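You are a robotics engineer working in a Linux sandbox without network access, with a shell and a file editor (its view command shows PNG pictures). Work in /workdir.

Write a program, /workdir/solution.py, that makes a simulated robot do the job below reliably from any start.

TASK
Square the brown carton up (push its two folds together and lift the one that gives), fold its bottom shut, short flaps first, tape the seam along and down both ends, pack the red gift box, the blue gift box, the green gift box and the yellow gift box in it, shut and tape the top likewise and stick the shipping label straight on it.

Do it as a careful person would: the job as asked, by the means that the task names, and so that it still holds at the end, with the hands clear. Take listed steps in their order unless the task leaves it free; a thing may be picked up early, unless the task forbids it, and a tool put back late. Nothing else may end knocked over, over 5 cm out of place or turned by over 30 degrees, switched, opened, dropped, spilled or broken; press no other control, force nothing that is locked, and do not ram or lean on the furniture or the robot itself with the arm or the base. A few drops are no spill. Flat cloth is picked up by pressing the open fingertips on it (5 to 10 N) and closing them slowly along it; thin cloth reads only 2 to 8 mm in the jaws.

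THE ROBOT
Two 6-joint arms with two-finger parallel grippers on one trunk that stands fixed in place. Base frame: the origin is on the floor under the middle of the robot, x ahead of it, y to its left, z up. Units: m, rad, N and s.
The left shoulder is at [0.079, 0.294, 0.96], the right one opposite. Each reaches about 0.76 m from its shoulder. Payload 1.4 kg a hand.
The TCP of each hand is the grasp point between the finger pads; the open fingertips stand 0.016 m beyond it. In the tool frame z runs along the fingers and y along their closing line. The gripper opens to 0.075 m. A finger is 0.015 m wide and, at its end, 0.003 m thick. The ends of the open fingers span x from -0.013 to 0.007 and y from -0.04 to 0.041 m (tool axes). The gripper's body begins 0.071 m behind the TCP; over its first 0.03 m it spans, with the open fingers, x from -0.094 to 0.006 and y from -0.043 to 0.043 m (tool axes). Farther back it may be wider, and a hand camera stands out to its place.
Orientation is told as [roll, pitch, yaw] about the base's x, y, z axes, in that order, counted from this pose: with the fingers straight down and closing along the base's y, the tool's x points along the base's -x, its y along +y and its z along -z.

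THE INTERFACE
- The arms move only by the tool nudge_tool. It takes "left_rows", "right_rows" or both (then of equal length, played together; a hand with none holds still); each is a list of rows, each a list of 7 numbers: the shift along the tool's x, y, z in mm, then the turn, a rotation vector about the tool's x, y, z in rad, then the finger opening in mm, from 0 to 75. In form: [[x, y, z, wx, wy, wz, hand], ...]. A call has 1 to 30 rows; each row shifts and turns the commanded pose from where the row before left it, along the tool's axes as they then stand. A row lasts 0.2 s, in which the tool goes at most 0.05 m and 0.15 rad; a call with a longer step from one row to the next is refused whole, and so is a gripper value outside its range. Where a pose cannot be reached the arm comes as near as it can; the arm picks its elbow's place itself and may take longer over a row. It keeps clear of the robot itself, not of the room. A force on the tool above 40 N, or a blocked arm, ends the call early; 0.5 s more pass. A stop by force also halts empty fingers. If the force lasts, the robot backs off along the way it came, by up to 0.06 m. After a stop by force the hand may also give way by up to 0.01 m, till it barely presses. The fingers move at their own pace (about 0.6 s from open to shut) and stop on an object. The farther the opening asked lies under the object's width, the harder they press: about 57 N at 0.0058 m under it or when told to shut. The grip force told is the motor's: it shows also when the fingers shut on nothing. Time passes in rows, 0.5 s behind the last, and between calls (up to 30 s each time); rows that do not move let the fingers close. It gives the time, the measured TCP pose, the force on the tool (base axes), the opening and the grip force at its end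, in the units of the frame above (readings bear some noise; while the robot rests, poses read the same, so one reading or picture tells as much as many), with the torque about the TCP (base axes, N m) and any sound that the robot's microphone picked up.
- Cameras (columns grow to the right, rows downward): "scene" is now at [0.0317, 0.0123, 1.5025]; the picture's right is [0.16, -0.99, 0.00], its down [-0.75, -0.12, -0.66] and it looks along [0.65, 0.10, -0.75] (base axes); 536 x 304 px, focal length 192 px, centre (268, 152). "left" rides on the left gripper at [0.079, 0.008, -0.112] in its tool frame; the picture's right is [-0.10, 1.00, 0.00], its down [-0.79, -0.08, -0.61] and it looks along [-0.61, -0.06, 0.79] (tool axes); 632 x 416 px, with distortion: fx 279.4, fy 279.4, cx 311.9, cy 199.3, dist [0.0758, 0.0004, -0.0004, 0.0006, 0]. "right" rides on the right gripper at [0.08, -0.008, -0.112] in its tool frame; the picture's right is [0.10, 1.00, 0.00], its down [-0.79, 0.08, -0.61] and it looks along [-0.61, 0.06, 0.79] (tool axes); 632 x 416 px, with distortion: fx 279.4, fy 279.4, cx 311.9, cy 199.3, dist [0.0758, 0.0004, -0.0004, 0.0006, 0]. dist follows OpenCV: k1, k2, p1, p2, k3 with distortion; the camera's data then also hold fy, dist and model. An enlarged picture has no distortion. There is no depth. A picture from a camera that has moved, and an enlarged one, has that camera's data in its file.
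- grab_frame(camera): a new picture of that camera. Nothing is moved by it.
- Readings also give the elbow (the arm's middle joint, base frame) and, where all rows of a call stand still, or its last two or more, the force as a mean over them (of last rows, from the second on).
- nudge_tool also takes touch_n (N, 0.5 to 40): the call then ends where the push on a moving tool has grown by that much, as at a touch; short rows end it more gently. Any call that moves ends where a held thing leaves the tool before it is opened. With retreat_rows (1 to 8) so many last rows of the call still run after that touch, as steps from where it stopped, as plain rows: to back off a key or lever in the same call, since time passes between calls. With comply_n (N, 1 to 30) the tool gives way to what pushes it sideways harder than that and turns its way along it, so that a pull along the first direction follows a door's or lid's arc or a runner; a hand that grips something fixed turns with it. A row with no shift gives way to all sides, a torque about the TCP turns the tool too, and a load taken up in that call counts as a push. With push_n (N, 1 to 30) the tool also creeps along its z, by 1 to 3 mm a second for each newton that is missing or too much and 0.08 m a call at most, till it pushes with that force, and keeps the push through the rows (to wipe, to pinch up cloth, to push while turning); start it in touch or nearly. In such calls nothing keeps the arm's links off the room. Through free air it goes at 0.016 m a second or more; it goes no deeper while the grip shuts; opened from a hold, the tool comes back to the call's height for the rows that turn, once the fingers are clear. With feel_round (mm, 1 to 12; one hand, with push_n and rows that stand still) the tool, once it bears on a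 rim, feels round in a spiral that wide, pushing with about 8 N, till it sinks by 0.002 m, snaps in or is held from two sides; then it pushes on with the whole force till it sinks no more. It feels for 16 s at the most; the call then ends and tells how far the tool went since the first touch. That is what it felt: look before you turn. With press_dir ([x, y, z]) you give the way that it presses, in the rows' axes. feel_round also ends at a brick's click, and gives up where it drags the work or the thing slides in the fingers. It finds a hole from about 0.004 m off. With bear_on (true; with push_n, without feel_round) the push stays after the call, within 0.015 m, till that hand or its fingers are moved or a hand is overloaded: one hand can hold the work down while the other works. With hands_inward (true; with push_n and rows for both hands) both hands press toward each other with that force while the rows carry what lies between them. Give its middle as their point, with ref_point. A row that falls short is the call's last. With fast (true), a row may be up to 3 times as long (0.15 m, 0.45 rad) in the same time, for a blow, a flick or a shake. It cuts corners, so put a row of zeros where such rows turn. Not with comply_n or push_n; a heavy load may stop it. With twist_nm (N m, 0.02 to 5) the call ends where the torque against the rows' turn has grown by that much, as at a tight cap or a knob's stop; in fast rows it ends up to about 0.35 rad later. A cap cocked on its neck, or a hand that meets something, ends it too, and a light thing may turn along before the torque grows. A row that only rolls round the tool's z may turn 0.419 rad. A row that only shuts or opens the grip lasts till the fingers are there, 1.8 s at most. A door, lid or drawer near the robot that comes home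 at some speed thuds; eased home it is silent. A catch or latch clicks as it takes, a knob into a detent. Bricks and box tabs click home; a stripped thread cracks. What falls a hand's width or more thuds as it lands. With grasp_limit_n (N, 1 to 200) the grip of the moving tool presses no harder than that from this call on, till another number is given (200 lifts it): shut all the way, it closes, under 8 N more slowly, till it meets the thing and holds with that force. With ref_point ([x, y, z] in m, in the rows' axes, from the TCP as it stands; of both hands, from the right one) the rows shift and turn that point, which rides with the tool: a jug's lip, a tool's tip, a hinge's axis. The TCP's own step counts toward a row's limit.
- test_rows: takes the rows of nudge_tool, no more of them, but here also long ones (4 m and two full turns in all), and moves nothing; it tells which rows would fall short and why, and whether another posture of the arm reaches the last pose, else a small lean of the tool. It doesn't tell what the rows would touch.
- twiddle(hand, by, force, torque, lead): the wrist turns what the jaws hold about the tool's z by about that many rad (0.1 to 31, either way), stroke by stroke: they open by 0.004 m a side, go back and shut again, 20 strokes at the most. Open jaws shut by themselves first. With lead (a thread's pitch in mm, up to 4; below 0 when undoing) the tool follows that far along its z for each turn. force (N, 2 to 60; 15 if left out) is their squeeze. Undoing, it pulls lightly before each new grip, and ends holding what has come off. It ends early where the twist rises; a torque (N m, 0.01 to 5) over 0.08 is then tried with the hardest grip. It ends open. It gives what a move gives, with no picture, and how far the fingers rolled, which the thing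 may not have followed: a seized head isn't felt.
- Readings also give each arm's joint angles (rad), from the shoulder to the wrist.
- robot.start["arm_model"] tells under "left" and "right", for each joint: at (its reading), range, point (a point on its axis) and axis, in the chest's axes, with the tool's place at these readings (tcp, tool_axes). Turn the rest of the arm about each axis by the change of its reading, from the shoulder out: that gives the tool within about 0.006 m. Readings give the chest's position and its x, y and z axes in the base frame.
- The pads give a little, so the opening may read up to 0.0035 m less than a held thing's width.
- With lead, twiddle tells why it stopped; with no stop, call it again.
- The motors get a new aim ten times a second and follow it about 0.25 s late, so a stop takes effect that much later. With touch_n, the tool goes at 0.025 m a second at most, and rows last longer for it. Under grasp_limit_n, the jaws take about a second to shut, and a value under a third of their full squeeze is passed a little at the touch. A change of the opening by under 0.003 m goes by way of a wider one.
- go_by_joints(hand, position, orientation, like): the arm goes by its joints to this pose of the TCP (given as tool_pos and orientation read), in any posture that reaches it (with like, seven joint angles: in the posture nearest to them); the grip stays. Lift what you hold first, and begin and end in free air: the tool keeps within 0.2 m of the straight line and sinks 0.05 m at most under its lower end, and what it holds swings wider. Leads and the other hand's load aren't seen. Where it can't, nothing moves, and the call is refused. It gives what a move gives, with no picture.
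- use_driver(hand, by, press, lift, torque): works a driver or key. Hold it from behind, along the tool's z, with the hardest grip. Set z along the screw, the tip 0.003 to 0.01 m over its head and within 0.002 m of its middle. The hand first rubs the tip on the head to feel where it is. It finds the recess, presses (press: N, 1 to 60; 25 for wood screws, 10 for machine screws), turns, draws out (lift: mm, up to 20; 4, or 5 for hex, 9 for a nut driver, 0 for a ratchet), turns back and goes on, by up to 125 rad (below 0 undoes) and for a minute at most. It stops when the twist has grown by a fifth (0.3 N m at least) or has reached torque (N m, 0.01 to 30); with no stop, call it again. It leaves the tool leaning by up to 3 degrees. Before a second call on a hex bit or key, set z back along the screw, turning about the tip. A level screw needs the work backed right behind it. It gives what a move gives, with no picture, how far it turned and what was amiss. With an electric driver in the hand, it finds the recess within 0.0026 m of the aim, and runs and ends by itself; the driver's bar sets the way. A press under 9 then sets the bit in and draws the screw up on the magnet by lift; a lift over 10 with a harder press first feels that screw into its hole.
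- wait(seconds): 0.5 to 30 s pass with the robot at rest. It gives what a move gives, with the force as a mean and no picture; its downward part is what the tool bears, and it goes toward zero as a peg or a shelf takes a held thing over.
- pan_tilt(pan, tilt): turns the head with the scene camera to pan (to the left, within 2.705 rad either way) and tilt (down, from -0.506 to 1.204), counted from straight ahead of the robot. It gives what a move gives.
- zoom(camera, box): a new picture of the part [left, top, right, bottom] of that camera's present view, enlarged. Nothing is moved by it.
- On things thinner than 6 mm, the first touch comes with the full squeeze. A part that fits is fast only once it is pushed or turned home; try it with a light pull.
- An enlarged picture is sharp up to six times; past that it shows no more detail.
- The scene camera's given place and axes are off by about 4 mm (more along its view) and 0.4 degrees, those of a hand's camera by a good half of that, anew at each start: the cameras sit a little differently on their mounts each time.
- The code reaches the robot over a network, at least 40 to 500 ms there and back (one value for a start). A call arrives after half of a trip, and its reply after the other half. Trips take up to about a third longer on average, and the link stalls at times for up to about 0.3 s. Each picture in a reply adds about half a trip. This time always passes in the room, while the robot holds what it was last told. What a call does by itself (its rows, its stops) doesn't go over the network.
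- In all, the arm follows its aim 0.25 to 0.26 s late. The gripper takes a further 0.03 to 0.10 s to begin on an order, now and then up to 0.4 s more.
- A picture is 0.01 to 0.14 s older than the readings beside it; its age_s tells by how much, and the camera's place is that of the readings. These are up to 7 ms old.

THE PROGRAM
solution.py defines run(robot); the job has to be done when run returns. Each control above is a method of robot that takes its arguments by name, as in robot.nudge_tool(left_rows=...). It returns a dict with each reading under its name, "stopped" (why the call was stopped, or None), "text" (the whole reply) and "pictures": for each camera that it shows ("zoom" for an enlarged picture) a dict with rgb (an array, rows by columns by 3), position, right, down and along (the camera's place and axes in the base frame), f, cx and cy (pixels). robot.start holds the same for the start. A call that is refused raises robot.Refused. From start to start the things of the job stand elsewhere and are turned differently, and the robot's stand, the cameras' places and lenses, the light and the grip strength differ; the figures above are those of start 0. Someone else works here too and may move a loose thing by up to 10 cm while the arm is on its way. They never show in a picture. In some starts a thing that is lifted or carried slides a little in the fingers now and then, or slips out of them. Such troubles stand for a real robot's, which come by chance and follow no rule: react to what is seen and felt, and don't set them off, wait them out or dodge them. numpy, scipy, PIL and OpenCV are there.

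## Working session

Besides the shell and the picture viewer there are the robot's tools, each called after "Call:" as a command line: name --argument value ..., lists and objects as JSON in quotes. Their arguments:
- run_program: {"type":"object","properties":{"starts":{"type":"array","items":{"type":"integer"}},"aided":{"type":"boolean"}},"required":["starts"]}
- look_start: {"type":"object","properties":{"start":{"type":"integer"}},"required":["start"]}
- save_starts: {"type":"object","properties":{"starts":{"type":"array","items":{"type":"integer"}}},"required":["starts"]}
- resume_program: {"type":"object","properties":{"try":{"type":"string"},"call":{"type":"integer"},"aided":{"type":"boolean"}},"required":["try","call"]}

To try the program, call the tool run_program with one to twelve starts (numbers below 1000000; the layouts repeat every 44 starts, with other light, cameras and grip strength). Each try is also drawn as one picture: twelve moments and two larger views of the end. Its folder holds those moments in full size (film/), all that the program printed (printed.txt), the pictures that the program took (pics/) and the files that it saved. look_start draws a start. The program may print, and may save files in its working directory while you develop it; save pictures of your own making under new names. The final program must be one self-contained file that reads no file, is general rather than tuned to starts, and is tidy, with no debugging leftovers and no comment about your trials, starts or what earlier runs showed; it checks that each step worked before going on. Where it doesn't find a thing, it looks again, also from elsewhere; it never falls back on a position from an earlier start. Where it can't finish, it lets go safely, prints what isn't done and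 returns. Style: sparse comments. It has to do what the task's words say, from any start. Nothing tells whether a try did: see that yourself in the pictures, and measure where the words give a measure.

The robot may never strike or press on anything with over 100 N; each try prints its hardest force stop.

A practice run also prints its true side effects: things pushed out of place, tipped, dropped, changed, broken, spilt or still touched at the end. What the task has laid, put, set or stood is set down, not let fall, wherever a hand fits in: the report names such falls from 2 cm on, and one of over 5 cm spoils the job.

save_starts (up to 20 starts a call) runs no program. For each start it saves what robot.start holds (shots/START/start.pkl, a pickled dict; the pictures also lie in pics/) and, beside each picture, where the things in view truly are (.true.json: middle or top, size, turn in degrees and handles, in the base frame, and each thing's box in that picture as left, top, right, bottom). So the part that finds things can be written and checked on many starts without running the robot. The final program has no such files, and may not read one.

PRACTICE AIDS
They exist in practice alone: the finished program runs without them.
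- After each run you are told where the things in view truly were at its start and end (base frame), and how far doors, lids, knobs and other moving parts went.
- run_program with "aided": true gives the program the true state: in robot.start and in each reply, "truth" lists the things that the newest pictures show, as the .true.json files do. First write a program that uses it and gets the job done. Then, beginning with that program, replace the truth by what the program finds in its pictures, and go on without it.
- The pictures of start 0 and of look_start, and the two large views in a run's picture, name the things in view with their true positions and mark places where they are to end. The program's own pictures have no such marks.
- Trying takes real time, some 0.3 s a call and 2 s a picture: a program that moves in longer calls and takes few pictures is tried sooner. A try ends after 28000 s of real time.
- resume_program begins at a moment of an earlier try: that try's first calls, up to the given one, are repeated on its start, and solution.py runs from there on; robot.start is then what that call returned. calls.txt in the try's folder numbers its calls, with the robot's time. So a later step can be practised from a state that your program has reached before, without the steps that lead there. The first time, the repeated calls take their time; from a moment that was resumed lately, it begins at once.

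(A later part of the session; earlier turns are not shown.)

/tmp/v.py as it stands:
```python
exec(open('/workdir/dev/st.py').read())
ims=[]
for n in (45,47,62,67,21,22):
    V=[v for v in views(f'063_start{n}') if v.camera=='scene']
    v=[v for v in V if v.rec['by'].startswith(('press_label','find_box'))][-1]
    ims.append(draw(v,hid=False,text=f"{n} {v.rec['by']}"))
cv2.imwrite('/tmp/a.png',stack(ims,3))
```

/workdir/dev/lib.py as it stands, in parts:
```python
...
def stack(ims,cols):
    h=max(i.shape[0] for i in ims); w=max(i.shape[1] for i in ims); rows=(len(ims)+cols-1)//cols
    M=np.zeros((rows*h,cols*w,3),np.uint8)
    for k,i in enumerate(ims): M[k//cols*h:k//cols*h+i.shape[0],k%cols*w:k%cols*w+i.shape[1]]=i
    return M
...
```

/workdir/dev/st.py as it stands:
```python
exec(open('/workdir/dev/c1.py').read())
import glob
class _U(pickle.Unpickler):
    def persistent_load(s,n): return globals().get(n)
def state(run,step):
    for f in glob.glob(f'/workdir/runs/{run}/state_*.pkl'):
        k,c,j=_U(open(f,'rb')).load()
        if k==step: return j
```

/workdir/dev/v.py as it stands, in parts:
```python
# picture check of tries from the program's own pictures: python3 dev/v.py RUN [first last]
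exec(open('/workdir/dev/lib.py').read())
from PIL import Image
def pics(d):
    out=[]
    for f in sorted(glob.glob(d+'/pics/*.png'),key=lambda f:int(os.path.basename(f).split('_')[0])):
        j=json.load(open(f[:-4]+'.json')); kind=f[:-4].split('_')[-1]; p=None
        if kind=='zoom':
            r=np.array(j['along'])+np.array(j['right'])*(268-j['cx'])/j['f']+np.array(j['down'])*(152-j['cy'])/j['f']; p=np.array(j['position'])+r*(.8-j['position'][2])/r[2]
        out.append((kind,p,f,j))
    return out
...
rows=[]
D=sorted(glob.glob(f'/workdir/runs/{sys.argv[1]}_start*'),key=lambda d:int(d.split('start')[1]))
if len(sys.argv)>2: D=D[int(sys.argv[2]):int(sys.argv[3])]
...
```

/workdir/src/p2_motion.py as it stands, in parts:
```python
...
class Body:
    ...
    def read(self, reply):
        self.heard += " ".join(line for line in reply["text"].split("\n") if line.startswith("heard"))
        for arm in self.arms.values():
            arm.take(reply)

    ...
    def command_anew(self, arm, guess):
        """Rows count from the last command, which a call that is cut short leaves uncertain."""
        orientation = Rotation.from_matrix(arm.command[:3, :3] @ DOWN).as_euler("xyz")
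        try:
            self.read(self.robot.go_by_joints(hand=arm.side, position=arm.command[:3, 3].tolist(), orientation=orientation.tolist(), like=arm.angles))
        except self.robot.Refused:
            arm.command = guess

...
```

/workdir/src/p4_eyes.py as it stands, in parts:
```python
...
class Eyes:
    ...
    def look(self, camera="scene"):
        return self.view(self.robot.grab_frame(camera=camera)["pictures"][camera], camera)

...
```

Call:
run_program --starts '[199,200,201,202,203,204,205,206,208,209,210,211]'

```text
start 199: the program ran to its end; ended at 1501 s after 612 calls; force stops 0; side effects: none; picture: runs/093_start199/film.png
truly, at the start (base frame, m): brown carton middle [0.371, -0.129, 0.742], turned -82.0 degrees; red gift box middle [0.537, 0.136, 0.756], turned -3.0 degrees; brown carton inside top [0.332, -0.134, 0.818], turned -82.0 degrees; blue gift box middle [0.402, 0.199, 0.756], turned 7.0 degrees; green gift box middle [0.66, 0.025, 0.756], turned 110.0 degrees; yellow gift box middle [0.547, 0.29, 0.756], turned -43.0 degrees; shipping label middle [0.752, -0.387, 0.815], turned -110.0 degrees; brown carton left bottom flap middle [0.287, -0.105, 0.748], turned to 0.0 degrees (shut 90.0, open 0.0); brown carton front bottom flap middle [0.288, -0.14, 0.742], turned to 0.0 degrees (shut 90.0, open 0.0); brown carton left wall middle [0.366, -0.094, 0.748], turned to 2.0 degrees (shut 90.0, open 0.0); brown carton left top flap middle [0.446, -0.083, 0.748], turned to 0.0 degrees (shut 90.0, open 0.0); brown carton back bottom flap middle [0.309, -0.289, 0.751], turned to 0.0 degrees (shut 90.0, open 0.0); brown carton front top flap middle [0.454, -0.117, 0.742], turned to 0.0 degrees (shut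 90.0, open 0.0); brown carton back wall middle [0.392, -0.277, 0.751], turned to 178.0 degrees (shut 90.0, open 0.0); brown carton back top flap middle [0.475, -0.266, 0.751], turned to 0.0 degrees (shut 90.0, open 0.0)
truly, at the end (base frame, m): brown carton middle [0.368, 0.076, 0.787], turned 21.0 degrees; yellow gift box middle [0.41, 0.041, 0.762], turned 113.0 degrees; shipping label middle [0.406, -0.028, 0.835], turned -70.0 degrees
truly, parts that move: brown carton left bottom flap turns from 90 (shut) to 0 (open) degrees: 0 at the start, 0 to 135.1 on the way, 89.7 at the end; brown carton front bottom flap turns from 90 (shut) to 0 (open) degrees: 0 at the start, -1.5 to 90.3 on the way, 90 at the end; brown carton left wall turns from 90 (shut) to 0 (open) degrees: 2 at the start, 2 to 135 on the way, 88 at the end; brown carton left top flap turns from 90 (shut) to 0 (open) degrees: 0 at the start, -1.9 to 118.7 on the way, 89.9 at the end; brown carton back bottom flap turns from 90 (shut) to 0 (open) degrees: 0 at the start, -1.5 to 90.3 on the way, 90 at the end; brown carton front top flap turns from 90 (shut) to 0 (open) degrees: 0 at the start, -2.3 to 90.3 on the way, 90.2 at the end; brown carton back wall turns from 90 (shut) to 0 (open) degrees: 178 at the start, 45 to 178 on the way, 92 at the end; brown carton back top flap turns from 90 (shut) to 0 (open) degrees: 0 at the start, -1.3 to 90.3 on the way, 90.2 at the end
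The carton is packed, taped and labelled.

start 200: the program ran to its end; ended at 1526 s after 694 calls; force stops 0; side effects: none; picture: runs/093_start200/film.png
truly, at the start (base frame, m): brown carton middle [0.343, 0.076, 0.742], turned -88.0 degrees; red gift box middle [0.282, 0.348, 0.756], turned 31.0 degrees; brown carton inside top [0.304, 0.074, 0.818], turned -88.0 degrees; blue gift box middle [0.411, 0.33, 0.756], turned -80.0 degrees; green gift box middle [0.527, 0.327, 0.756], turned 85.0 degrees; yellow gift box middle [0.508, 0.469, 0.756], turned -39.0 degrees; shipping label middle [0.556, -0.144, 0.815], turned -122.0 degrees; brown carton front bottom flap middle [0.26, 0.073, 0.742], turned to 0.0 degrees (shut 90.0, open 0.0); brown carton left bottom flap middle [0.262, 0.108, 0.748], turned to 0.0 degrees (shut 90.0, open 0.0); brown carton back bottom flap middle [0.264, -0.077, 0.751], turned to 0.0 degrees (shut 90.0, open 0.0); brown carton left wall middle [0.342, 0.111, 0.748], turned to 2.0 degrees (shut 90.0, open 0.0); brown carton back wall middle [0.348, -0.074, 0.751], turned to 178.0 degrees (shut 90.0, open 0.0); brown carton front top flap middle [0.427, 0.078, 0.742], turned to 0.0 degrees (shut 90.0, open 0.0); brown carton left top flap middle [0.422, 0.113, 0.748], turned to 0.0 degrees (shut 90.0, open 0.0); brown carton back top flap middle [0.432, -0.072, 0.751], turned to 0.0 degrees (shut 90.0, open 0.0); label feeder middle [0.578, -0.158, 0.777], turned -122.0 degrees
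truly, at the end (base frame, m): brown carton middle [0.339, 0.161, 0.787], turned 23.0 degrees; yellow gift box middle [0.378, 0.132, 0.762], turned 115.0 degrees; shipping label middle [0.375, 0.064, 0.835], turned -66.0 degrees; brown carton front top flap middle [0.354, 0.126, 0.833], turned to 90.2 degrees (shut 90.0, open 0.0); brown carton right top flap middle [0.437, 0.12, 0.829], turned to 89.9 degrees (shut 90.0, open 0.0); red tape gun middle [0.465, -0.357, 0.769], turned 11.0 degrees
truly, parts that move: brown carton front bottom flap turns from 90 (shut) to 0 (open) degrees: 0 at the start, -1.5 to 90.3 on the way, 90 at the end; brown carton left bottom flap turns from 90 (shut) to 0 (open) degrees: 0 at the start, 0 to 141.3 on the way, 89.7 at the end; brown carton back bottom flap turns from 90 (shut) to 0 (open) degrees: 0 at the start, -1.5 to 90.3 on the way, 90 at the end; brown carton left wall turns from 90 (shut) to 0 (open) degrees: 2 at the start, 2 to 135 on the way, 89.8 at the end; brown carton back wall turns from 90 (shut) to 0 (open) degrees: 178 at the start, 45 to 178 on the way, 90.2 at the end; brown carton front top flap turns from 90 (shut) to 0 (open) degrees: 0 at the start, -2.5 to 90.3 on the way, 90.2 at the end; brown carton left top flap turns from 90 (shut) to 0 (open) degrees: 0 at the start, -1.6 to 116.3 on the way, 89.9 at the end; brown carton back top flap turns from 90 (shut) to 0 (open) degrees: 0 at the start, -1.2 to 90.3 on the way, 90.2 at the end
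The carton is packed, taped and labelled.

start 201: the program ran to its end; ended at 1098 s after 531 calls; force stops 0; side effects: none; picture: runs/093_start201/film.png
truly, at the start (base frame, m): brown carton middle [0.424, 0.1, 0.742], turned -89.0 degrees; red gift box middle [0.478, 0.489, 0.756], turned 103.0 degrees; brown carton inside top [0.385, 0.099, 0.818], turned -89.0 degrees; blue gift box middle [0.37, 0.352, 0.756], turned 2.0 degrees; green gift box middle [0.334, 0.462, 0.756], turned -70.0 degrees; yellow gift box middle [0.644, 0.161, 0.756], turned -146.0 degrees; shipping label middle [0.68, -0.27, 0.815], turned -90.0 degrees; red tape gun middle [0.484, -0.381, 0.769], turned 10.0 degrees; brown carton left bottom flap middle [0.344, 0.133, 0.748], turned to 0.0 degrees (shut 90.0, open 0.0); brown carton front bottom flap middle [0.341, 0.098, 0.742], turned to 0.0 degrees (shut 90.0, open 0.0); brown carton left wall middle [0.424, 0.135, 0.748], turned to 2.0 degrees (shut 90.0, open 0.0); brown carton right bottom flap middle [0.349, -0.087, 0.744], turned to -0.0 degrees (shut 90.0, open 0.0); brown carton left top flap middle [0.504, 0.137, 0.748], turned to 0.0 degrees (shut 90.0, open 0.0); brown carton right wall middle [0.429, -0.085, 0.744], turned to 2.0 degrees (shut 90.0, open 0.0); brown carton back bottom flap middle [0.344, -0.052, 0.751], turned to 0.0 degrees (shut 90.0, open 0.0); brown carton front top flap middle [0.508, 0.102, 0.742], turned to 0.0 degrees (shut 90.0, open 0.0)
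truly, at the end (base frame, m): brown carton middle [0.375, 0.074, 0.787], turned 21.0 degrees; yellow gift box middle [0.429, 0.044, 0.763], turned -67.0 degrees; shipping label middle [0.411, -0.021, 0.835], turned -69.0 degrees; red tape gun middle [0.482, -0.386, 0.769], turned 9.0 degrees
truly, parts that move: brown carton left bottom flap turns from 90 (shut) to 0 (open) degrees: 0 at the start, 0 to 142 on the way, 89.7 at the end; brown carton front bottom flap turns from 90 (shut) to 0 (open) degrees: 0 at the start, -0.3 to 90 on the way, 90 at the end; brown carton left wall turns from 90 (shut) to 0 (open) degrees: 2 at the start, 2 to 135 on the way, 90.1 at the end; brown carton right bottom flap turns from 90 (shut) to 0 (open) degrees: -0 at the start, -0 to 133.2 on the way, 89.7 at the end; brown carton left top flap turns from 90 (shut) to 0 (open) degrees: 0 at the start, -0.3 to 117.7 on the way, 89.9 at the end; brown carton right wall turns from 90 (shut) to 0 (open) degrees: 2 at the start, 2 to 135 on the way, 90.1 at the end; brown carton back bottom flap turns from 90 (shut) to 0 (open) degrees: 0 at the start, 0 to 90.3 on the way, 90 at the end; brown carton front top flap turns from 90 (shut) to 0 (open) degrees: 0 at the start, -2.4 to 90.3 on the way, 90.2 at the end
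The carton is packed, taped and labelled.

start 202: the program ran to its end; ended at 1226 s after 566 calls; force stops 0; side effects: none; picture: runs/093_start202/film.png
truly, at the start (base frame, m): brown carton middle [0.346, 0.052, 0.742], turned -64.0 degrees; red gift box middle [0.619, 0.182, 0.756], turned 57.0 degrees; brown carton inside top [0.31, 0.035, 0.818], turned -64.0 degrees; blue gift box middle [0.361, 0.389, 0.756], turned 58.0 degrees; green gift box middle [0.626, 0.059, 0.756], turned -41.0 degrees; yellow gift box middle [0.454, 0.274, 0.756], turned 127.0 degrees; shipping label middle [0.612, -0.2, 0.815], turned -58.0 degrees; brown carton back bottom flap middle [0.335, -0.119, 0.751], turned to 0.0 degrees (shut 90.0, open 0.0); brown carton front bottom flap middle [0.27, 0.016, 0.742], turned to 0.0 degrees (shut 90.0, open 0.0); brown carton back wall middle [0.411, -0.083, 0.751], turned to 178.0 degrees (shut 90.0, open 0.0); brown carton left bottom flap middle [0.259, 0.049, 0.748], turned to 0.0 degrees (shut 90.0, open 0.0); brown carton left top flap middle [0.403, 0.118, 0.748], turned to 0.0 degrees (shut 90.0, open 0.0); brown carton left wall middle [0.331, 0.084, 0.748], turned to 2.0 degrees (shut 90.0, open 0.0); brown carton front top flap middle [0.421, 0.088, 0.742], turned to 0.0 degrees (shut 90.0, open 0.0); brown carton back top flap middle [0.486, -0.047, 0.751], turned to 0.0 degrees (shut 90.0, open 0.0); label feeder middle [0.634, -0.187, 0.777], turned -58.0 degrees
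truly, at the end (base frame, m): brown carton middle [0.376, 0.073, 0.787], turned 21.0 degrees; yellow gift box middle [0.416, 0.043, 0.762], turned -68.0 degrees; shipping label middle [0.417, -0.026, 0.835], turned -69.0 degrees; red tape gun middle [0.475, -0.425, 0.769], turned 0.0 degrees
truly, parts that move: brown carton back bottom flap turns from 90 (shut) to 0 (open) degrees: 0 at the start, 0 to 90.3 on the way, 90 at the end; brown carton front bottom flap turns from 90 (shut) to 0 (open) degrees: 0 at the start, -0.4 to 90.3 on the way, 90 at the end; brown carton back wall turns from 90 (shut) to 0 (open) degrees: 178 at the start, 45 to 178 on the way, 89.8 at the end; brown carton left bottom flap turns from 90 (shut) to 0 (open) degrees: 0 at the start, 0 to 133 on the way, 89.7 at the end; brown carton left top flap turns from 90 (shut) to 0 (open) degrees: 0 at the start, -2 to 120.9 on the way, 89.9 at the end; brown carton left wall turns from 90 (shut) to 0 (open) degrees: 2 at the start, 2 to 135 on the way, 90.2 at the end; brown carton front top flap turns from 90 (shut) to 0 (open) degrees: 0 at the start, -2.5 to 90.3 on the way, 90.2 at the end; brown carton back top flap turns from 90 (shut) to 0 (open) degrees: 0 at the start, -1.5 to 90.3 on the way, 90.2 at the end
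The carton is packed, taped and labelled.

start 203: the program ran to its end; ended at 1239 s after 571 calls; force stops 0; side effects: none; picture: runs/093_start203/film.png
truly, at the start (base frame, m): brown carton middle [0.419, -0.026, 0.742], turned -88.0 degrees; red gift box middle [0.395, 0.196, 0.756], turned 49.0 degrees; brown carton inside top [0.379, -0.028, 0.818], turned -88.0 degrees; blue gift box middle [0.395, 0.357, 0.756], turned -80.0 degrees; green gift box middle [0.551, 0.203, 0.756], turned -69.0 degrees; yellow gift box middle [0.573, 0.392, 0.756], turned -58.0 degrees; shipping label middle [0.755, -0.225, 0.815], turned -82.0 degrees; brown carton front bottom flap middle [0.335, -0.029, 0.742], turned to 0.0 degrees (shut 90.0, open 0.0); brown carton left bottom flap middle [0.338, 0.006, 0.748], turned to 0.0 degrees (shut 90.0, open 0.0); brown carton back bottom flap middle [0.341, -0.179, 0.751], turned to 0.0 degrees (shut 90.0, open 0.0); brown carton left wall middle [0.418, 0.009, 0.748], turned to 2.0 degrees (shut 90.0, open 0.0); brown carton back wall middle [0.425, -0.176, 0.751], turned to 178.0 degrees (shut 90.0, open 0.0); brown carton left top flap middle [0.497, 0.012, 0.748], turned to 0.0 degrees (shut 90.0, open 0.0); brown carton front top flap middle [0.503, -0.023, 0.742], turned to 0.0 degrees (shut 90.0, open 0.0); brown carton back top flap middle [0.509, -0.172, 0.751], turned to 0.0 degrees (shut 90.0, open 0.0); red tape gun middle [0.504, -0.362, 0.769], turned -3.0 degrees
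truly, at the end (base frame, m): brown carton middle [0.38, 0.079, 0.787], turned 21.0 degrees; yellow gift box middle [0.421, 0.044, 0.762], turned 112.0 degrees; shipping label middle [0.418, -0.019, 0.835], turned -70.0 degrees; red tape gun middle [0.499, -0.361, 0.769], turned -3.0 degrees
truly, parts that move: brown carton front bottom flap turns from 90 (shut) to 0 (open) degrees: 0 at the start, 0 to 90.3 on the way, 90 at the end; brown carton left bottom flap turns from 90 (shut) to 0 (open) degrees: 0 at the start, 0 to 136.1 on the way, 89.7 at the end; brown carton back bottom flap turns from 90 (shut) to 0 (open) degrees: 0 at the start, 0 to 90.3 on the way, 90 at the end; brown carton left wall turns from 90 (shut) to 0 (open) degrees: 2 at the start, 2 to 135 on the way, 90.5 at the end; brown carton back wall turns from 90 (shut) to 0 (open) degrees: 178 at the start, 45 to 178 on the way, 89.5 at the end; brown carton left top flap turns from 90 (shut) to 0 (open) degrees: 0 at the start, -1.5 to 122.2 on the way, 89.9 at the end; brown carton front top flap turns from 90 (shut) to 0 (open) degrees: 0 at the start, -3.5 to 90.3 on the way, 90.2 at the end; brown carton back top flap turns from 90 (shut) to 0 (open) degrees: 0 at the start, -1.9 to 90.3 on the way, 90.2 at the end
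The carton is packed, taped and labelled.

start 204: the program ran to its end; ended at 1324 s after 554 calls; force stops 0; side effects: none; picture: runs/093_start204/film.png
truly, at the start (base frame, m): brown carton middle [0.46, -0.015, 0.742], turned -90.0 degrees; red gift box middle [0.454, 0.347, 0.756], turned -78.0 degrees; brown carton inside top [0.42, -0.015, 0.818], turned -90.0 degrees; blue gift box middle [0.59, 0.294, 0.756], turned 148.0 degrees; green gift box middle [0.642, -0.042, 0.756], turned -53.0 degrees; yellow gift box middle [0.633, 0.133, 0.756], turned 23.0 degrees; shipping label middle [0.68, -0.37, 0.815], turned -90.0 degrees; brown carton back bottom flap middle [0.376, -0.165, 0.751], turned to 0.0 degrees (shut 90.0, open 0.0); brown carton front bottom flap middle [0.376, -0.015, 0.742], turned to 0.0 degrees (shut 90.0, open 0.0); brown carton left bottom flap middle [0.38, 0.02, 0.748], turned to 0.0 degrees (shut 90.0, open 0.0); brown carton left wall middle [0.46, 0.02, 0.748], turned to 2.0 degrees (shut 90.0, open 0.0); brown carton back wall middle [0.46, -0.165, 0.751], turned to 178.0 degrees (shut 90.0, open 0.0); brown carton left top flap middle [0.54, 0.02, 0.748], turned to 0.0 degrees (shut 90.0, open 0.0); brown carton back top flap middle [0.544, -0.165, 0.751], turned to 0.0 degrees (shut 90.0, open 0.0); brown carton front top flap middle [0.544, -0.015, 0.742], turned to 0.0 degrees (shut 90.0, open 0.0)
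truly, at the end (base frame, m): brown carton middle [0.376, 0.071, 0.787], turned 20.0 degrees; yellow gift box middle [0.416, 0.037, 0.762], turned -71.0 degrees; shipping label middle [0.413, -0.025, 0.835], turned -69.0 degrees
truly, parts that move: brown carton back bottom flap turns from 90 (shut) to 0 (open) degrees: 0 at the start, 0 to 90.3 on the way, 90 at the end; brown carton front bottom flap turns from 90 (shut) to 0 (open) degrees: 0 at the start, -0.7 to 90.3 on the way, 90 at the end; brown carton left bottom flap turns from 90 (shut) to 0 (open) degrees: 0 at the start, 0 to 132.6 on the way, 89.7 at the end; brown carton left wall turns from 90 (shut) to 0 (open) degrees: 2 at the start, 2 to 135 on the way, 87.6 at the end; brown carton back wall turns from 90 (shut) to 0 (open) degrees: 178 at the start, 45 to 178 on the way, 92.4 at the end; brown carton left top flap turns from 90 (shut) to 0 (open) degrees: 0 at the start, -2.1 to 121.5 on the way, 89.9 at the end; brown carton back top flap turns from 90 (shut) to 0 (open) degrees: 0 at the start, -1.2 to 90.3 on the way, 90.2 at the end; brown carton front top flap turns from 90 (shut) to 0 (open) degrees: 0 at the start, -2.2 to 90.3 on the way, 90.2 at the end
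The carton is packed, taped and labelled.

start 205: the program ran to its end; ended at 1225 s after 596 calls; force stops 0; side effects: none; picture: runs/093_start205/film.png
truly, at the start (base frame, m): brown carton middle [0.275, 0.179, 0.742], turned -79.0 degrees; red gift box middle [0.274, 0.388, 0.756], turned 22.0 degrees; brown carton inside top [0.236, 0.171, 0.818], turned -79.0 degrees; blue gift box middle [0.349, 0.545, 0.756], turned 74.0 degrees; green gift box middle [0.545, 0.265, 0.756], turned 138.0 degrees; yellow gift box middle [0.515, 0.381, 0.756], turned -115.0 degrees; shipping label middle [0.676, -0.209, 0.815], turned -112.0 degrees; brown carton back wall middle [0.304, 0.032, 0.751], turned to 178.0 degrees (shut 90.0, open 0.0); brown carton back bottom flap middle [0.222, 0.015, 0.751], turned to 0.0 degrees (shut 90.0, open 0.0); brown carton left wall middle [0.268, 0.213, 0.748], turned to 2.0 degrees (shut 90.0, open 0.0); brown carton back top flap middle [0.386, 0.048, 0.751], turned to 0.0 degrees (shut 90.0, open 0.0); brown carton left bottom flap middle [0.189, 0.198, 0.748], turned to 0.0 degrees (shut 90.0, open 0.0); brown carton left top flap middle [0.346, 0.229, 0.748], turned to 0.0 degrees (shut 90.0, open 0.0); brown carton front bottom flap middle [0.192, 0.162, 0.742], turned to 0.0 degrees (shut 90.0, open 0.0); brown carton front top flap middle [0.357, 0.195, 0.742], turned to 0.0 degrees (shut 90.0, open 0.0); red tape gun middle [0.401, -0.224, 0.769], turned 16.0 degrees
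truly, at the end (base frame, m): brown carton middle [0.379, 0.079, 0.787], turned 21.0 degrees; yellow gift box middle [0.421, 0.046, 0.762], turned 112.0 degrees; shipping label middle [0.412, -0.02, 0.835], turned -69.0 degrees; red tape gun middle [0.394, -0.227, 0.769], turned 15.0 degrees
truly, parts that move: brown carton back wall turns from 90 (shut) to 0 (open) degrees: 178 at the start, 45 to 178 on the way, 91.6 at the end; brown carton back bottom flap turns from 90 (shut) to 0 (open) degrees: 0 at the start, 0 to 90.3 on the way, 90 at the end; brown carton left wall turns from 90 (shut) to 0 (open) degrees: 2 at the start, 2 to 135 on the way, 88.4 at the end; brown carton back top flap turns from 90 (shut) to 0 (open) degrees: 0 at the start, -1.4 to 90.3 on the way, 90.2 at the end; brown carton left bottom flap turns from 90 (shut) to 0 (open) degrees: 0 at the start, 0 to 134.8 on the way, 89.7 at the end; brown carton left top flap turns from 90 (shut) to 0 (open) degrees: 0 at the start, -2.3 to 115.5 on the way, 89.9 at the end; brown carton front bottom flap turns from 90 (shut) to 0 (open) degrees: 0 at the start, -0.1 to 90.3 on the way, 90 at the end; brown carton front top flap turns from 90 (shut) to 0 (open) degrees: 0 at the start, -2.3 to 90.3 on the way, 90.2 at the end
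The carton is packed, taped and labelled.

start 206: the program ran to its end; ended at 1242 s after 571 calls; force stops 0; side effects: none; picture: runs/093_start206/film.png
truly, at the start (base frame, m): brown carton middle [0.388, -0.105, 0.742], turned -63.0 degrees; red gift box middle [0.357, 0.297, 0.756], turned -164.0 degrees; brown carton inside top [0.353, -0.123, 0.818], turned -63.0 degrees; blue gift box middle [0.469, 0.162, 0.756], turned 42.0 degrees; green gift box middle [0.598, 0.034, 0.756], turned 175.0 degrees; yellow gift box middle [0.347, 0.127, 0.756], turned -52.0 degrees; shipping label middle [0.694, -0.303, 0.815], turned -114.0 degrees; brown carton left bottom flap middle [0.301, -0.11, 0.748], turned to 0.0 degrees (shut 90.0, open 0.0); brown carton front bottom flap middle [0.313, -0.143, 0.742], turned to 0.0 degrees (shut 90.0, open 0.0); brown carton left wall middle [0.372, -0.074, 0.748], turned to 2.0 degrees (shut 90.0, open 0.0); brown carton left top flap middle [0.443, -0.038, 0.748], turned to 0.0 degrees (shut 90.0, open 0.0); brown carton front top flap middle [0.463, -0.067, 0.742], turned to 0.0 degrees (shut 90.0, open 0.0); brown carton back bottom flap middle [0.381, -0.277, 0.751], turned to 0.0 degrees (shut 90.0, open 0.0); brown carton back wall middle [0.456, -0.239, 0.751], turned to 178.0 degrees (shut 90.0, open 0.0); brown carton back top flap middle [0.531, -0.201, 0.751], turned to 0.0 degrees (shut 90.0, open 0.0)
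truly, at the end (base frame, m): brown carton middle [0.379, 0.07, 0.787], turned 20.0 degrees; yellow gift box middle [0.415, 0.037, 0.762], turned 112.0 degrees; shipping label middle [0.414, -0.03, 0.835], turned -70.0 degrees; red tape gun middle [0.455, -0.433, 0.769], turned 22.0 degrees
truly, parts that move: brown carton left bottom flap turns from 90 (shut) to 0 (open) degrees: 0 at the start, 0 to 129.1 on the way, 89.7 at the end; brown carton front bottom flap turns from 90 (shut) to 0 (open) degrees: 0 at the start, -0.1 to 90.3 on the way, 90 at the end; brown carton left wall turns from 90 (shut) to 0 (open) degrees: 2 at the start, 2 to 135 on the way, 89.6 at the end; brown carton left top flap turns from 90 (shut) to 0 (open) degrees: 0 at the start, -2.7 to 121.3 on the way, 89.9 at the end; brown carton front top flap turns from 90 (shut) to 0 (open) degrees: 0 at the start, -3.8 to 90.3 on the way, 90.2 at the end; brown carton back bottom flap turns from 90 (shut) to 0 (open) degrees: 0 at the start, 0 to 90.3 on the way, 90 at the end; brown carton back wall turns from 90 (shut) to 0 (open) degrees: 178 at the start, 45 to 178 on the way, 90.4 at the end; brown carton back top flap turns from 90 (shut) to 0 (open) degrees: 0 at the start, -0.7 to 90.3 on the way, 90.2 at the end
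The carton is packed, taped and labelled.

start 208: the program ran to its end; ended at 1392 s after 608 calls; force stops 0; side effects: none; picture: runs/093_start208/film.png
truly, at the start (base frame, m): red gift box middle [0.387, 0.299, 0.756], turned 154.0 degrees; brown carton inside top [0.481, 0.081, 0.818], turned -94.0 degrees; blue gift box middle [0.418, 0.451, 0.756], turned -71.0 degrees; green gift box middle [0.598, 0.316, 0.756], turned 116.0 degrees; yellow gift box middle [0.596, 0.434, 0.756], turned -67.0 degrees; shipping label middle [0.711, -0.26, 0.815], turned -106.0 degrees; brown carton back bottom flap middle [0.427, -0.065, 0.751], turned to 0.0 degrees (shut 90.0, open 0.0); brown carton right bottom flap middle [0.429, -0.101, 0.744], turned to -0.0 degrees (shut 90.0, open 0.0); brown carton front bottom flap middle [0.437, 0.084, 0.742], turned to 0.0 degrees (shut 90.0, open 0.0); brown carton left bottom flap middle [0.443, 0.119, 0.748], turned to 0.0 degrees (shut 90.0, open 0.0); brown carton back wall middle [0.511, -0.071, 0.751], turned to 178.0 degrees (shut 90.0, open 0.0); brown carton left wall middle [0.522, 0.114, 0.748], turned to 2.0 degrees (shut 90.0, open 0.0); brown carton back top flap middle [0.595, -0.076, 0.751], turned to 0.0 degrees (shut 90.0, open 0.0); brown carton front top flap middle [0.604, 0.074, 0.742], turned to 0.0 degrees (shut 90.0, open 0.0); brown carton left top flap middle [0.602, 0.109, 0.748], turned to 0.0 degrees (shut 90.0, open 0.0); red tape gun middle [0.484, -0.364, 0.769], turned 15.0 degrees
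truly, at the end (base frame, m): brown carton middle [0.378, 0.08, 0.787], turned 21.0 degrees; yellow gift box middle [0.42, 0.046, 0.762], turned 112.0 degrees; shipping label middle [0.418, -0.016, 0.835], turned -68.0 degrees; red tape gun middle [0.482, -0.365, 0.769], turned 14.0 degrees
truly, parts that move: brown carton back bottom flap turns from 90 (shut) to 0 (open) degrees: 0 at the start, 0 to 90.3 on the way, 90 at the end; brown carton right bottom flap turns from 90 (shut) to 0 (open) degrees: -0 at the start, -0 to 132.6 on the way, 89.7 at the end; brown carton front bottom flap turns from 90 (shut) to 0 (open) degrees: 0 at the start, -0.9 to 90.3 on the way, 90 at the end; brown carton left bottom flap turns from 90 (shut) to 0 (open) degrees: 0 at the start, 0 to 139.6 on the way, 89.7 at the end; brown carton back wall turns from 90 (shut) to 0 (open) degrees: 178 at the start, 45 to 178 on the way, 89.6 at the end; brown carton left wall turns from 90 (shut) to 0 (open) degrees: 2 at the start, 2 to 135 on the way, 90.4 at the end; brown carton back top flap turns from 90 (shut) to 0 (open) degrees: 0 at the start, -1.6 to 90.3 on the way, 90.2 at the end; brown carton front top flap turns from 90 (shut) to 0 (open) degrees: 0 at the start, -1.9 to 90.3 on the way, 90.2 at the end
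The carton is packed, taped and labelled.

start 209: the program ran to its end; ended at 1098 s after 533 calls; force stops 0; side effects: none; picture: runs/093_start209/film.png
truly, at the start (base frame, m): brown carton middle [0.339, 0.154, 0.742], turned -91.0 degrees; red gift box middle [0.527, 0.391, 0.756], turned 82.0 degrees; brown carton inside top [0.3, 0.155, 0.818], turned -91.0 degrees; blue gift box middle [0.379, 0.434, 0.756], turned -174.0 degrees; green gift box middle [0.266, 0.473, 0.756], turned -81.0 degrees; yellow gift box middle [0.536, 0.264, 0.756], turned 11.0 degrees; shipping label middle [0.58, -0.27, 0.815], turned -90.0 degrees; brown carton back bottom flap middle [0.252, 0.006, 0.751], turned to 0.0 degrees (shut 90.0, open 0.0); brown carton back wall middle [0.336, 0.004, 0.751], turned to 178.0 degrees (shut 90.0, open 0.0); brown carton left bottom flap middle [0.26, 0.191, 0.748], turned to 0.0 degrees (shut 90.0, open 0.0); brown carton back top flap middle [0.419, 0.002, 0.751], turned to 0.0 degrees (shut 90.0, open 0.0); brown carton left wall middle [0.34, 0.189, 0.748], turned to 2.0 degrees (shut 90.0, open 0.0); brown carton front bottom flap middle [0.255, 0.156, 0.742], turned to 0.0 degrees (shut 90.0, open 0.0); brown carton left top flap middle [0.42, 0.187, 0.748], turned to 0.0 degrees (shut 90.0, open 0.0); brown carton front top flap middle [0.423, 0.152, 0.742], turned to 0.0 degrees (shut 90.0, open 0.0)
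truly, at the end (base frame, m): brown carton middle [0.378, 0.074, 0.787], turned 20.0 degrees; yellow gift box middle [0.421, 0.045, 0.763], turned 111.0 degrees; shipping label middle [0.411, -0.025, 0.835], turned -69.0 degrees; red tape gun middle [0.398, -0.39, 0.769], turned 9.0 degrees
truly, parts that move: brown carton back bottom flap turns from 90 (shut) to 0 (open) degrees: 0 at the start, 0 to 90.3 on the way, 90 at the end; brown carton back wall turns from 90 (shut) to 0 (open) degrees: 178 at the start, 45 to 178 on the way, 91.3 at the end; brown carton left bottom flap turns from 90 (shut) to 0 (open) degrees: 0 at the start, 0 to 137.3 on the way, 89.7 at the end; brown carton back top flap turns from 90 (shut) to 0 (open) degrees: 0 at the start, -0.2 to 90.3 on the way, 90.1 at the end; brown carton left wall turns from 90 (shut) to 0 (open) degrees: 2 at the start, 2 to 135 on the way, 88.7 at the end; brown carton front bottom flap turns from 90 (shut) to 0 (open) degrees: 0 at the start, -0.9 to 90.3 on the way, 90 at the end; brown carton left top flap turns from 90 (shut) to 0 (open) degrees: 0 at the start, -1.7 to 115.9 on the way, 89.9 at the end; brown carton front top flap turns from 90 (shut) to 0 (open) degrees: 0 at the start, -3 to 90.3 on the way, 90.2 at the end
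The carton is packed, taped and labelled.

start 210: the program ran to its end; ended at 1194 s after 588 calls; force stops 0; side effects: none; picture: runs/093_start210/film.png
truly, at the start (base frame, m): brown carton middle [0.411, -0.055, 0.742], turned -95.0 degrees; red gift box middle [0.495, 0.133, 0.756], turned -62.0 degrees; brown carton inside top [0.372, -0.051, 0.818], turned -95.0 degrees; blue gift box middle [0.528, 0.3, 0.756], turned 130.0 degrees; green gift box middle [0.617, 0.137, 0.756], turned -54.0 degrees; yellow gift box middle [0.628, -0.034, 0.756], turned 179.0 degrees; shipping label middle [0.787, -0.33, 0.815], turned -129.0 degrees; brown carton back bottom flap middle [0.314, -0.197, 0.751], turned to 0.0 degrees (shut 90.0, open 0.0); brown carton back wall middle [0.398, -0.204, 0.751], turned to 178.0 degrees (shut 90.0, open 0.0); brown carton left bottom flap middle [0.335, -0.013, 0.748], turned to 0.0 degrees (shut 90.0, open 0.0); brown carton back top flap middle [0.481, -0.212, 0.751], turned to 0.0 degrees (shut 90.0, open 0.0); brown carton front bottom flap middle [0.328, -0.047, 0.742], turned to 0.0 degrees (shut 90.0, open 0.0); brown carton left wall middle [0.415, -0.02, 0.748], turned to 2.0 degrees (shut 90.0, open 0.0); brown carton front top flap middle [0.495, -0.063, 0.742], turned to 0.0 degrees (shut 90.0, open 0.0); brown carton left top flap middle [0.494, -0.027, 0.748], turned to 0.0 degrees (shut 90.0, open 0.0); red tape gun middle [0.504, -0.53, 0.769], turned -8.0 degrees
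truly, at the end (base frame, m): brown carton middle [0.371, 0.076, 0.787], turned 20.0 degrees; yellow gift box middle [0.415, 0.042, 0.762], turned -68.0 degrees; shipping label middle [0.408, -0.02, 0.835], turned -70.0 degrees
truly, parts that move: brown carton back bottom flap turns from 90 (shut) to 0 (open) degrees: 0 at the start, 0 to 90.3 on the way, 90 at the end; brown carton back wall turns from 90 (shut) to 0 (open) degrees: 178 at the start, 45 to 178 on the way, 92.6 at the end; brown carton left bottom flap turns from 90 (shut) to 0 (open) degrees: 0 at the start, 0 to 135.5 on the way, 89.7 at the end; brown carton back top flap turns from 90 (shut) to 0 (open) degrees: 0 at the start, -1.5 to 90.3 on the way, 90.2 at the end; brown carton front bottom flap turns from 90 (shut) to 0 (open) degrees: 0 at the start, -0.5 to 90.3 on the way, 90 at the end; brown carton left wall turns from 90 (shut) to 0 (open) degrees: 2 at the start, 2 to 135 on the way, 87.4 at the end; brown carton front top flap turns from 90 (shut) to 0 (open) degrees: 0 at the start, -2.6 to 90.3 on the way, 90.2 at the end; brown carton left top flap turns from 90 (shut) to 0 (open) degrees: 0 at the start, -2.4 to 122.2 on the way, 89.9 at the end
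The carton is packed, taped and labelled.

start 211: the program ran to its end; ended at 1375 s after 583 calls; force stops 0; side effects: none; picture: runs/093_start211/film.png
truly, at the start (base frame, m): brown carton middle [0.421, 0.143, 0.742], turned -66.0 degrees; red gift box middle [0.371, 0.347, 0.756], turned -81.0 degrees; brown carton inside top [0.385, 0.127, 0.818], turned -66.0 degrees; blue gift box middle [0.349, 0.538, 0.756], turned 120.0 degrees; green gift box middle [0.628, 0.299, 0.756], turned 117.0 degrees; yellow gift box middle [0.477, 0.514, 0.756], turned -149.0 degrees; shipping label middle [0.686, -0.192, 0.815], turned -117.0 degrees; brown carton front bottom flap middle [0.345, 0.109, 0.742], turned to 0.0 degrees (shut 90.0, open 0.0); brown carton left bottom flap middle [0.334, 0.142, 0.748], turned to 0.0 degrees (shut 90.0, open 0.0); brown carton back bottom flap middle [0.405, -0.028, 0.751], turned to 0.0 degrees (shut 90.0, open 0.0); brown carton left wall middle [0.407, 0.175, 0.748], turned to 2.0 degrees (shut 90.0, open 0.0); brown carton back wall middle [0.482, 0.006, 0.751], turned to 178.0 degrees (shut 90.0, open 0.0); brown carton left top flap middle [0.48, 0.207, 0.748], turned to 0.0 degrees (shut 90.0, open 0.0); brown carton front top flap middle [0.498, 0.177, 0.742], turned to 0.0 degrees (shut 90.0, open 0.0); brown carton back top flap middle [0.559, 0.039, 0.751], turned to 0.0 degrees (shut 90.0, open 0.0); red tape gun middle [0.438, -0.276, 0.769], turned 5.0 degrees
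truly, at the end (base frame, m): brown carton middle [0.365, 0.105, 0.787], turned 22.0 degrees; yellow gift box middle [0.407, 0.072, 0.762], turned 112.0 degrees; shipping label middle [0.406, 0.011, 0.835], turned -68.0 degrees; red tape gun middle [0.432, -0.271, 0.769], turned 4.0 degrees; brown carton front top flap middle [0.379, 0.07, 0.833], turned to 90.2 degrees (shut 90.0, open 0.0)
truly, parts that move: brown carton front bottom flap turns from 90 (shut) to 0 (open) degrees: 0 at the start, 0 to 90 on the way, 90 at the end; brown carton left bottom flap turns from 90 (shut) to 0 (open) degrees: 0 at the start, 0 to 131.6 on the way, 89.7 at the end; brown carton back bottom flap turns from 90 (shut) to 0 (open) degrees: 0 at the start, 0 to 90.3 on the way, 90 at the end; brown carton left wall turns from 90 (shut) to 0 (open) degrees: 2 at the start, 2 to 135 on the way, 89.2 at the end; brown carton back wall turns from 90 (shut) to 0 (open) degrees: 178 at the start, 45 to 178 on the way, 90.8 at the end; brown carton left top flap turns from 90 (shut) to 0 (open) degrees: 0 at the start, -1.6 to 121.2 on the way, 89.9 at the end; brown carton front top flap turns from 90 (shut) to 0 (open) degrees: 0 at the start, -2.1 to 90.3 on the way, 90.2 at the end; brown carton back top flap turns from 90 (shut) to 0 (open) degrees: 0 at the start, -1.5 to 90.3 on the way, 90.1 at the end
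The carton is packed, taped and labelled.
```

```bash
cd /workdir; rm -f /tmp/a.png /tmp/b.png; python3 dev/v.py 093; cp /tmp/a.png /tmp/b.png; for d in runs/093_*; do echo "${d#runs/093_}: gbj $(grep go_by $d/calls.txt | cut -d' ' -f1 | tr '\n' ' ') | right pics $(ls $d/pics/*right.png | wc -l) left $(ls $d/pics/*left.png | wc -l) scene $(ls $d/pics/*scene.png | wc -l)"; done
```

```text
start199: gbj  | right pics 14 left 19 scene 8
start200: gbj 263 264 323 324  | right pics 19 left 18 scene 8
start201: gbj  | right pics 14 left 15 scene 8
start202: gbj  | right pics 14 left 16 scene 8
start203: gbj  | right pics 14 left 17 scene 8
start204: gbj  | right pics 14 left 16 scene 8
start205: gbj  | right pics 16 left 16 scene 8
start206: gbj  | right pics 14 left 17 scene 8
start208: gbj  | right pics 14 left 18 scene 8
start209: gbj  | right pics 14 left 15 scene 8
start210: gbj 35 37  | right pics 14 left 17 scene 8
start211: gbj  | right pics 16 left 16 scene 8
```

View /tmp/b.png

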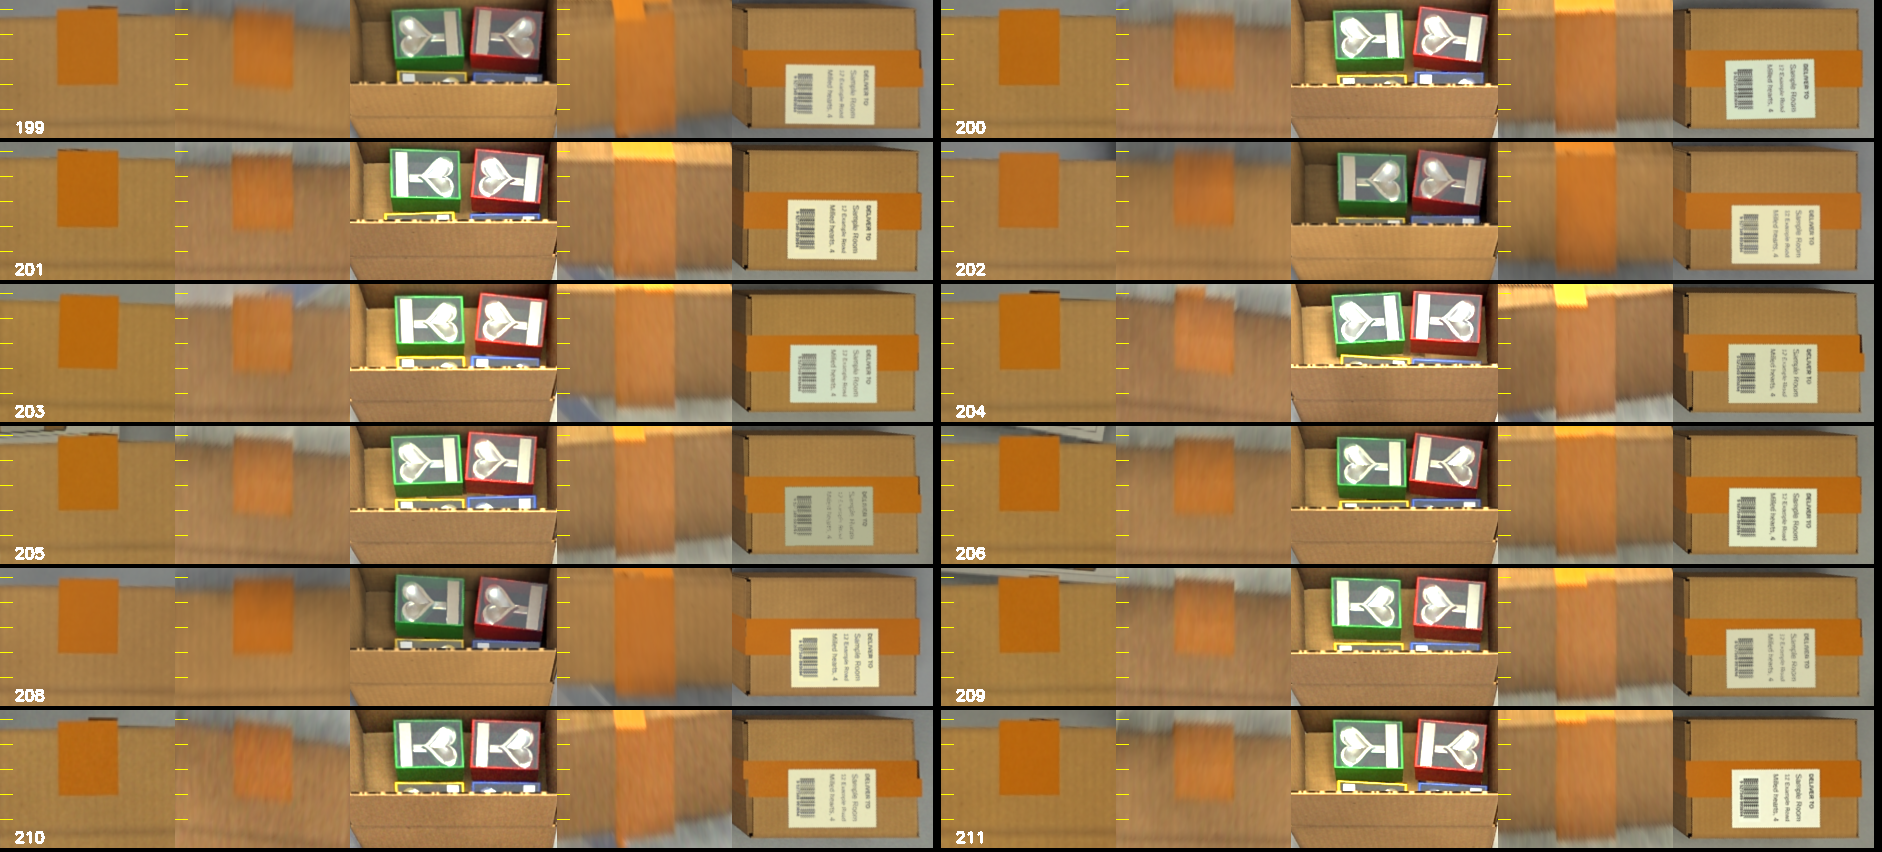

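```bash
cd /workdir && cat > dev/w.py <<'E'
# pictures around calls that were cut short: python3 dev/w.py RUN
exec(open('/workdir/dev/lib.py').read())
ims=[]
for d in sorted(glob.glob(f'/workdir/runs/{sys.argv[1]}_start*')):
    C=[l.split() for l in open(d+'/calls.txt') if l[0].isdigit()]
    fs=[f for f in sorted(glob.glob(d+'/pics/*.png'),key=lambda f:int(os.path.basename(f).split('_')[0])) if int(os.path.basename(f).split('_')[0])>0]
    pc=[int(c[0]) for c in C if c[3] in ('zoom','grab_frame')]; fs=fs[-len(pc):]
    for a,b in zip(C,C[1:]):
        if a[3]==b[3]=='go_by_joints':
            k=np.searchsorted(pc,int(a[0])); print(d[-3:],a[0],len(fs),len(pc))
            for i in range(k-2,k+4):
                i=min(i,len(fs)-1); im=cv2.resize(cv2.imread(fs[i]),(280,160)); cv2.putText(im,f'{d[-3:]} #{pc[i]}',(3,14),0,.45,(0,255,255),1); ims.append(im)
cv2.imwrite('/tmp/a.png',stack(ims,6))
E
rm -f /tmp/a.png; python3 dev/w.py 093
```

```text
200 263 156 156
200 323 156 156
```

View /tmp/a.png

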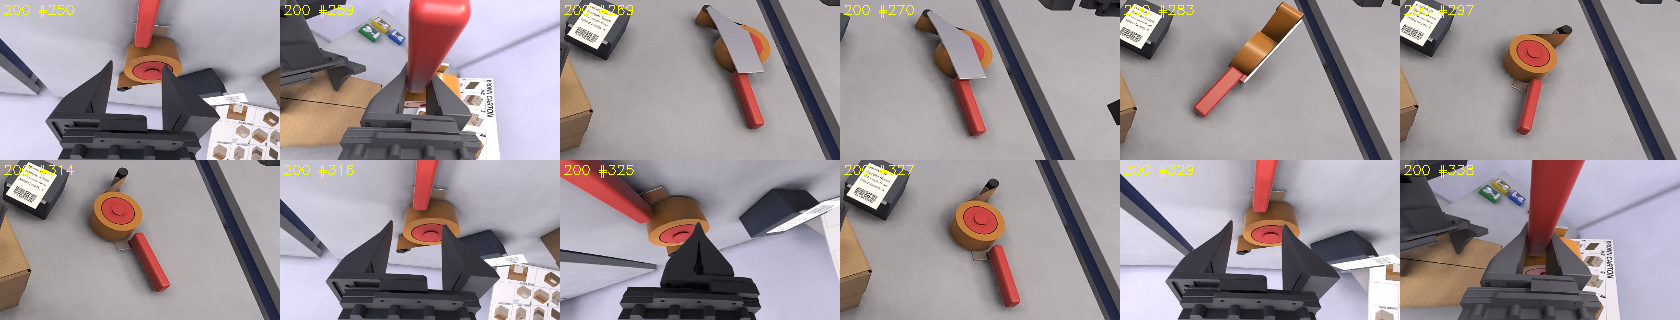

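```bash
cd /workdir && cmp solution.py solution_093.py && python3 - <<'E'
import ast,re,collections
s=open('solution.py').read(); t=ast.parse(s)
words=collections.Counter(re.findall(r'[A-Za-z_]\w*',s))
names=[n.name for n in ast.walk(t) if isinstance(n,(ast.FunctionDef,ast.ClassDef))]+[n.id for n in ast.walk(t) if isinstance(n,ast.Name) and isinstance(n.ctx,ast.Store)]+[n.attr for n in ast.walk(t) if isinstance(n,ast.Attribute) and isinstance(n.ctx,ast.Store)]+[(a.asname or a.name) for n in ast.walk(t) if isinstance(n,(ast.Import,ast.ImportFrom)) for a in n.names]
print('used once:',sorted({n for n in names if words[n]==1})); print('longest line',max(map(len,s.split('\n'))))
E
grep -nE "open\(|truth|pickle|imwrite|print\(|sleep" solution.py; grep -nE "^\s*# [^-]" solution.py; head -16 solution.py
```

```text
used once: ['run']
longest line 160
2165:                print(f"Could not {name}: {trouble}.")
2176:        print("Not done:", "; ".join(name for name, _ in steps))
2178:        print("The carton is packed, taped and labelled.")
681:# The upper faces of the flat carton, from the table under its middle; its slots lie toward +y.
1121:# Pitch and place of the hold, and the berth along and across the carton, that leave room for the hand and its camera.
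1480:        # Where the wrists cannot turn all the way, the carton turns the rest between the fingertips as it is set down.
1707:        # The fingertips may come right up to whatever props the handle.
2048:        # The fingers come in askew only where the arm cannot line up with the label.
"""Erects a carton, tapes its bottom, packs four gift boxes, tapes its top and labels it."""
import contextlib
import itertools
import re

import cv2
import numpy as np
from scipy.ndimage import map_coordinates, median_filter
from scipy.optimize import least_squares
from scipy.spatial.transform import Rotation

TABLE, TABLE_WIDTH = 0.74, 1.3
X, Y, Z = np.eye(3)
DOWN = np.diag([-1.0, 1.0, -1.0])
SIDE = {"left": 1.0, "right": -1.0}
rad, deg, norm = np.radians, np.degrees, np.linalg.norm
```

```bash
cd /workdir && cmp solution.py solution_093.py && echo same; ls -dt runs/* | head -2
```

```text
same
runs/093_start200
runs/093_start199
```

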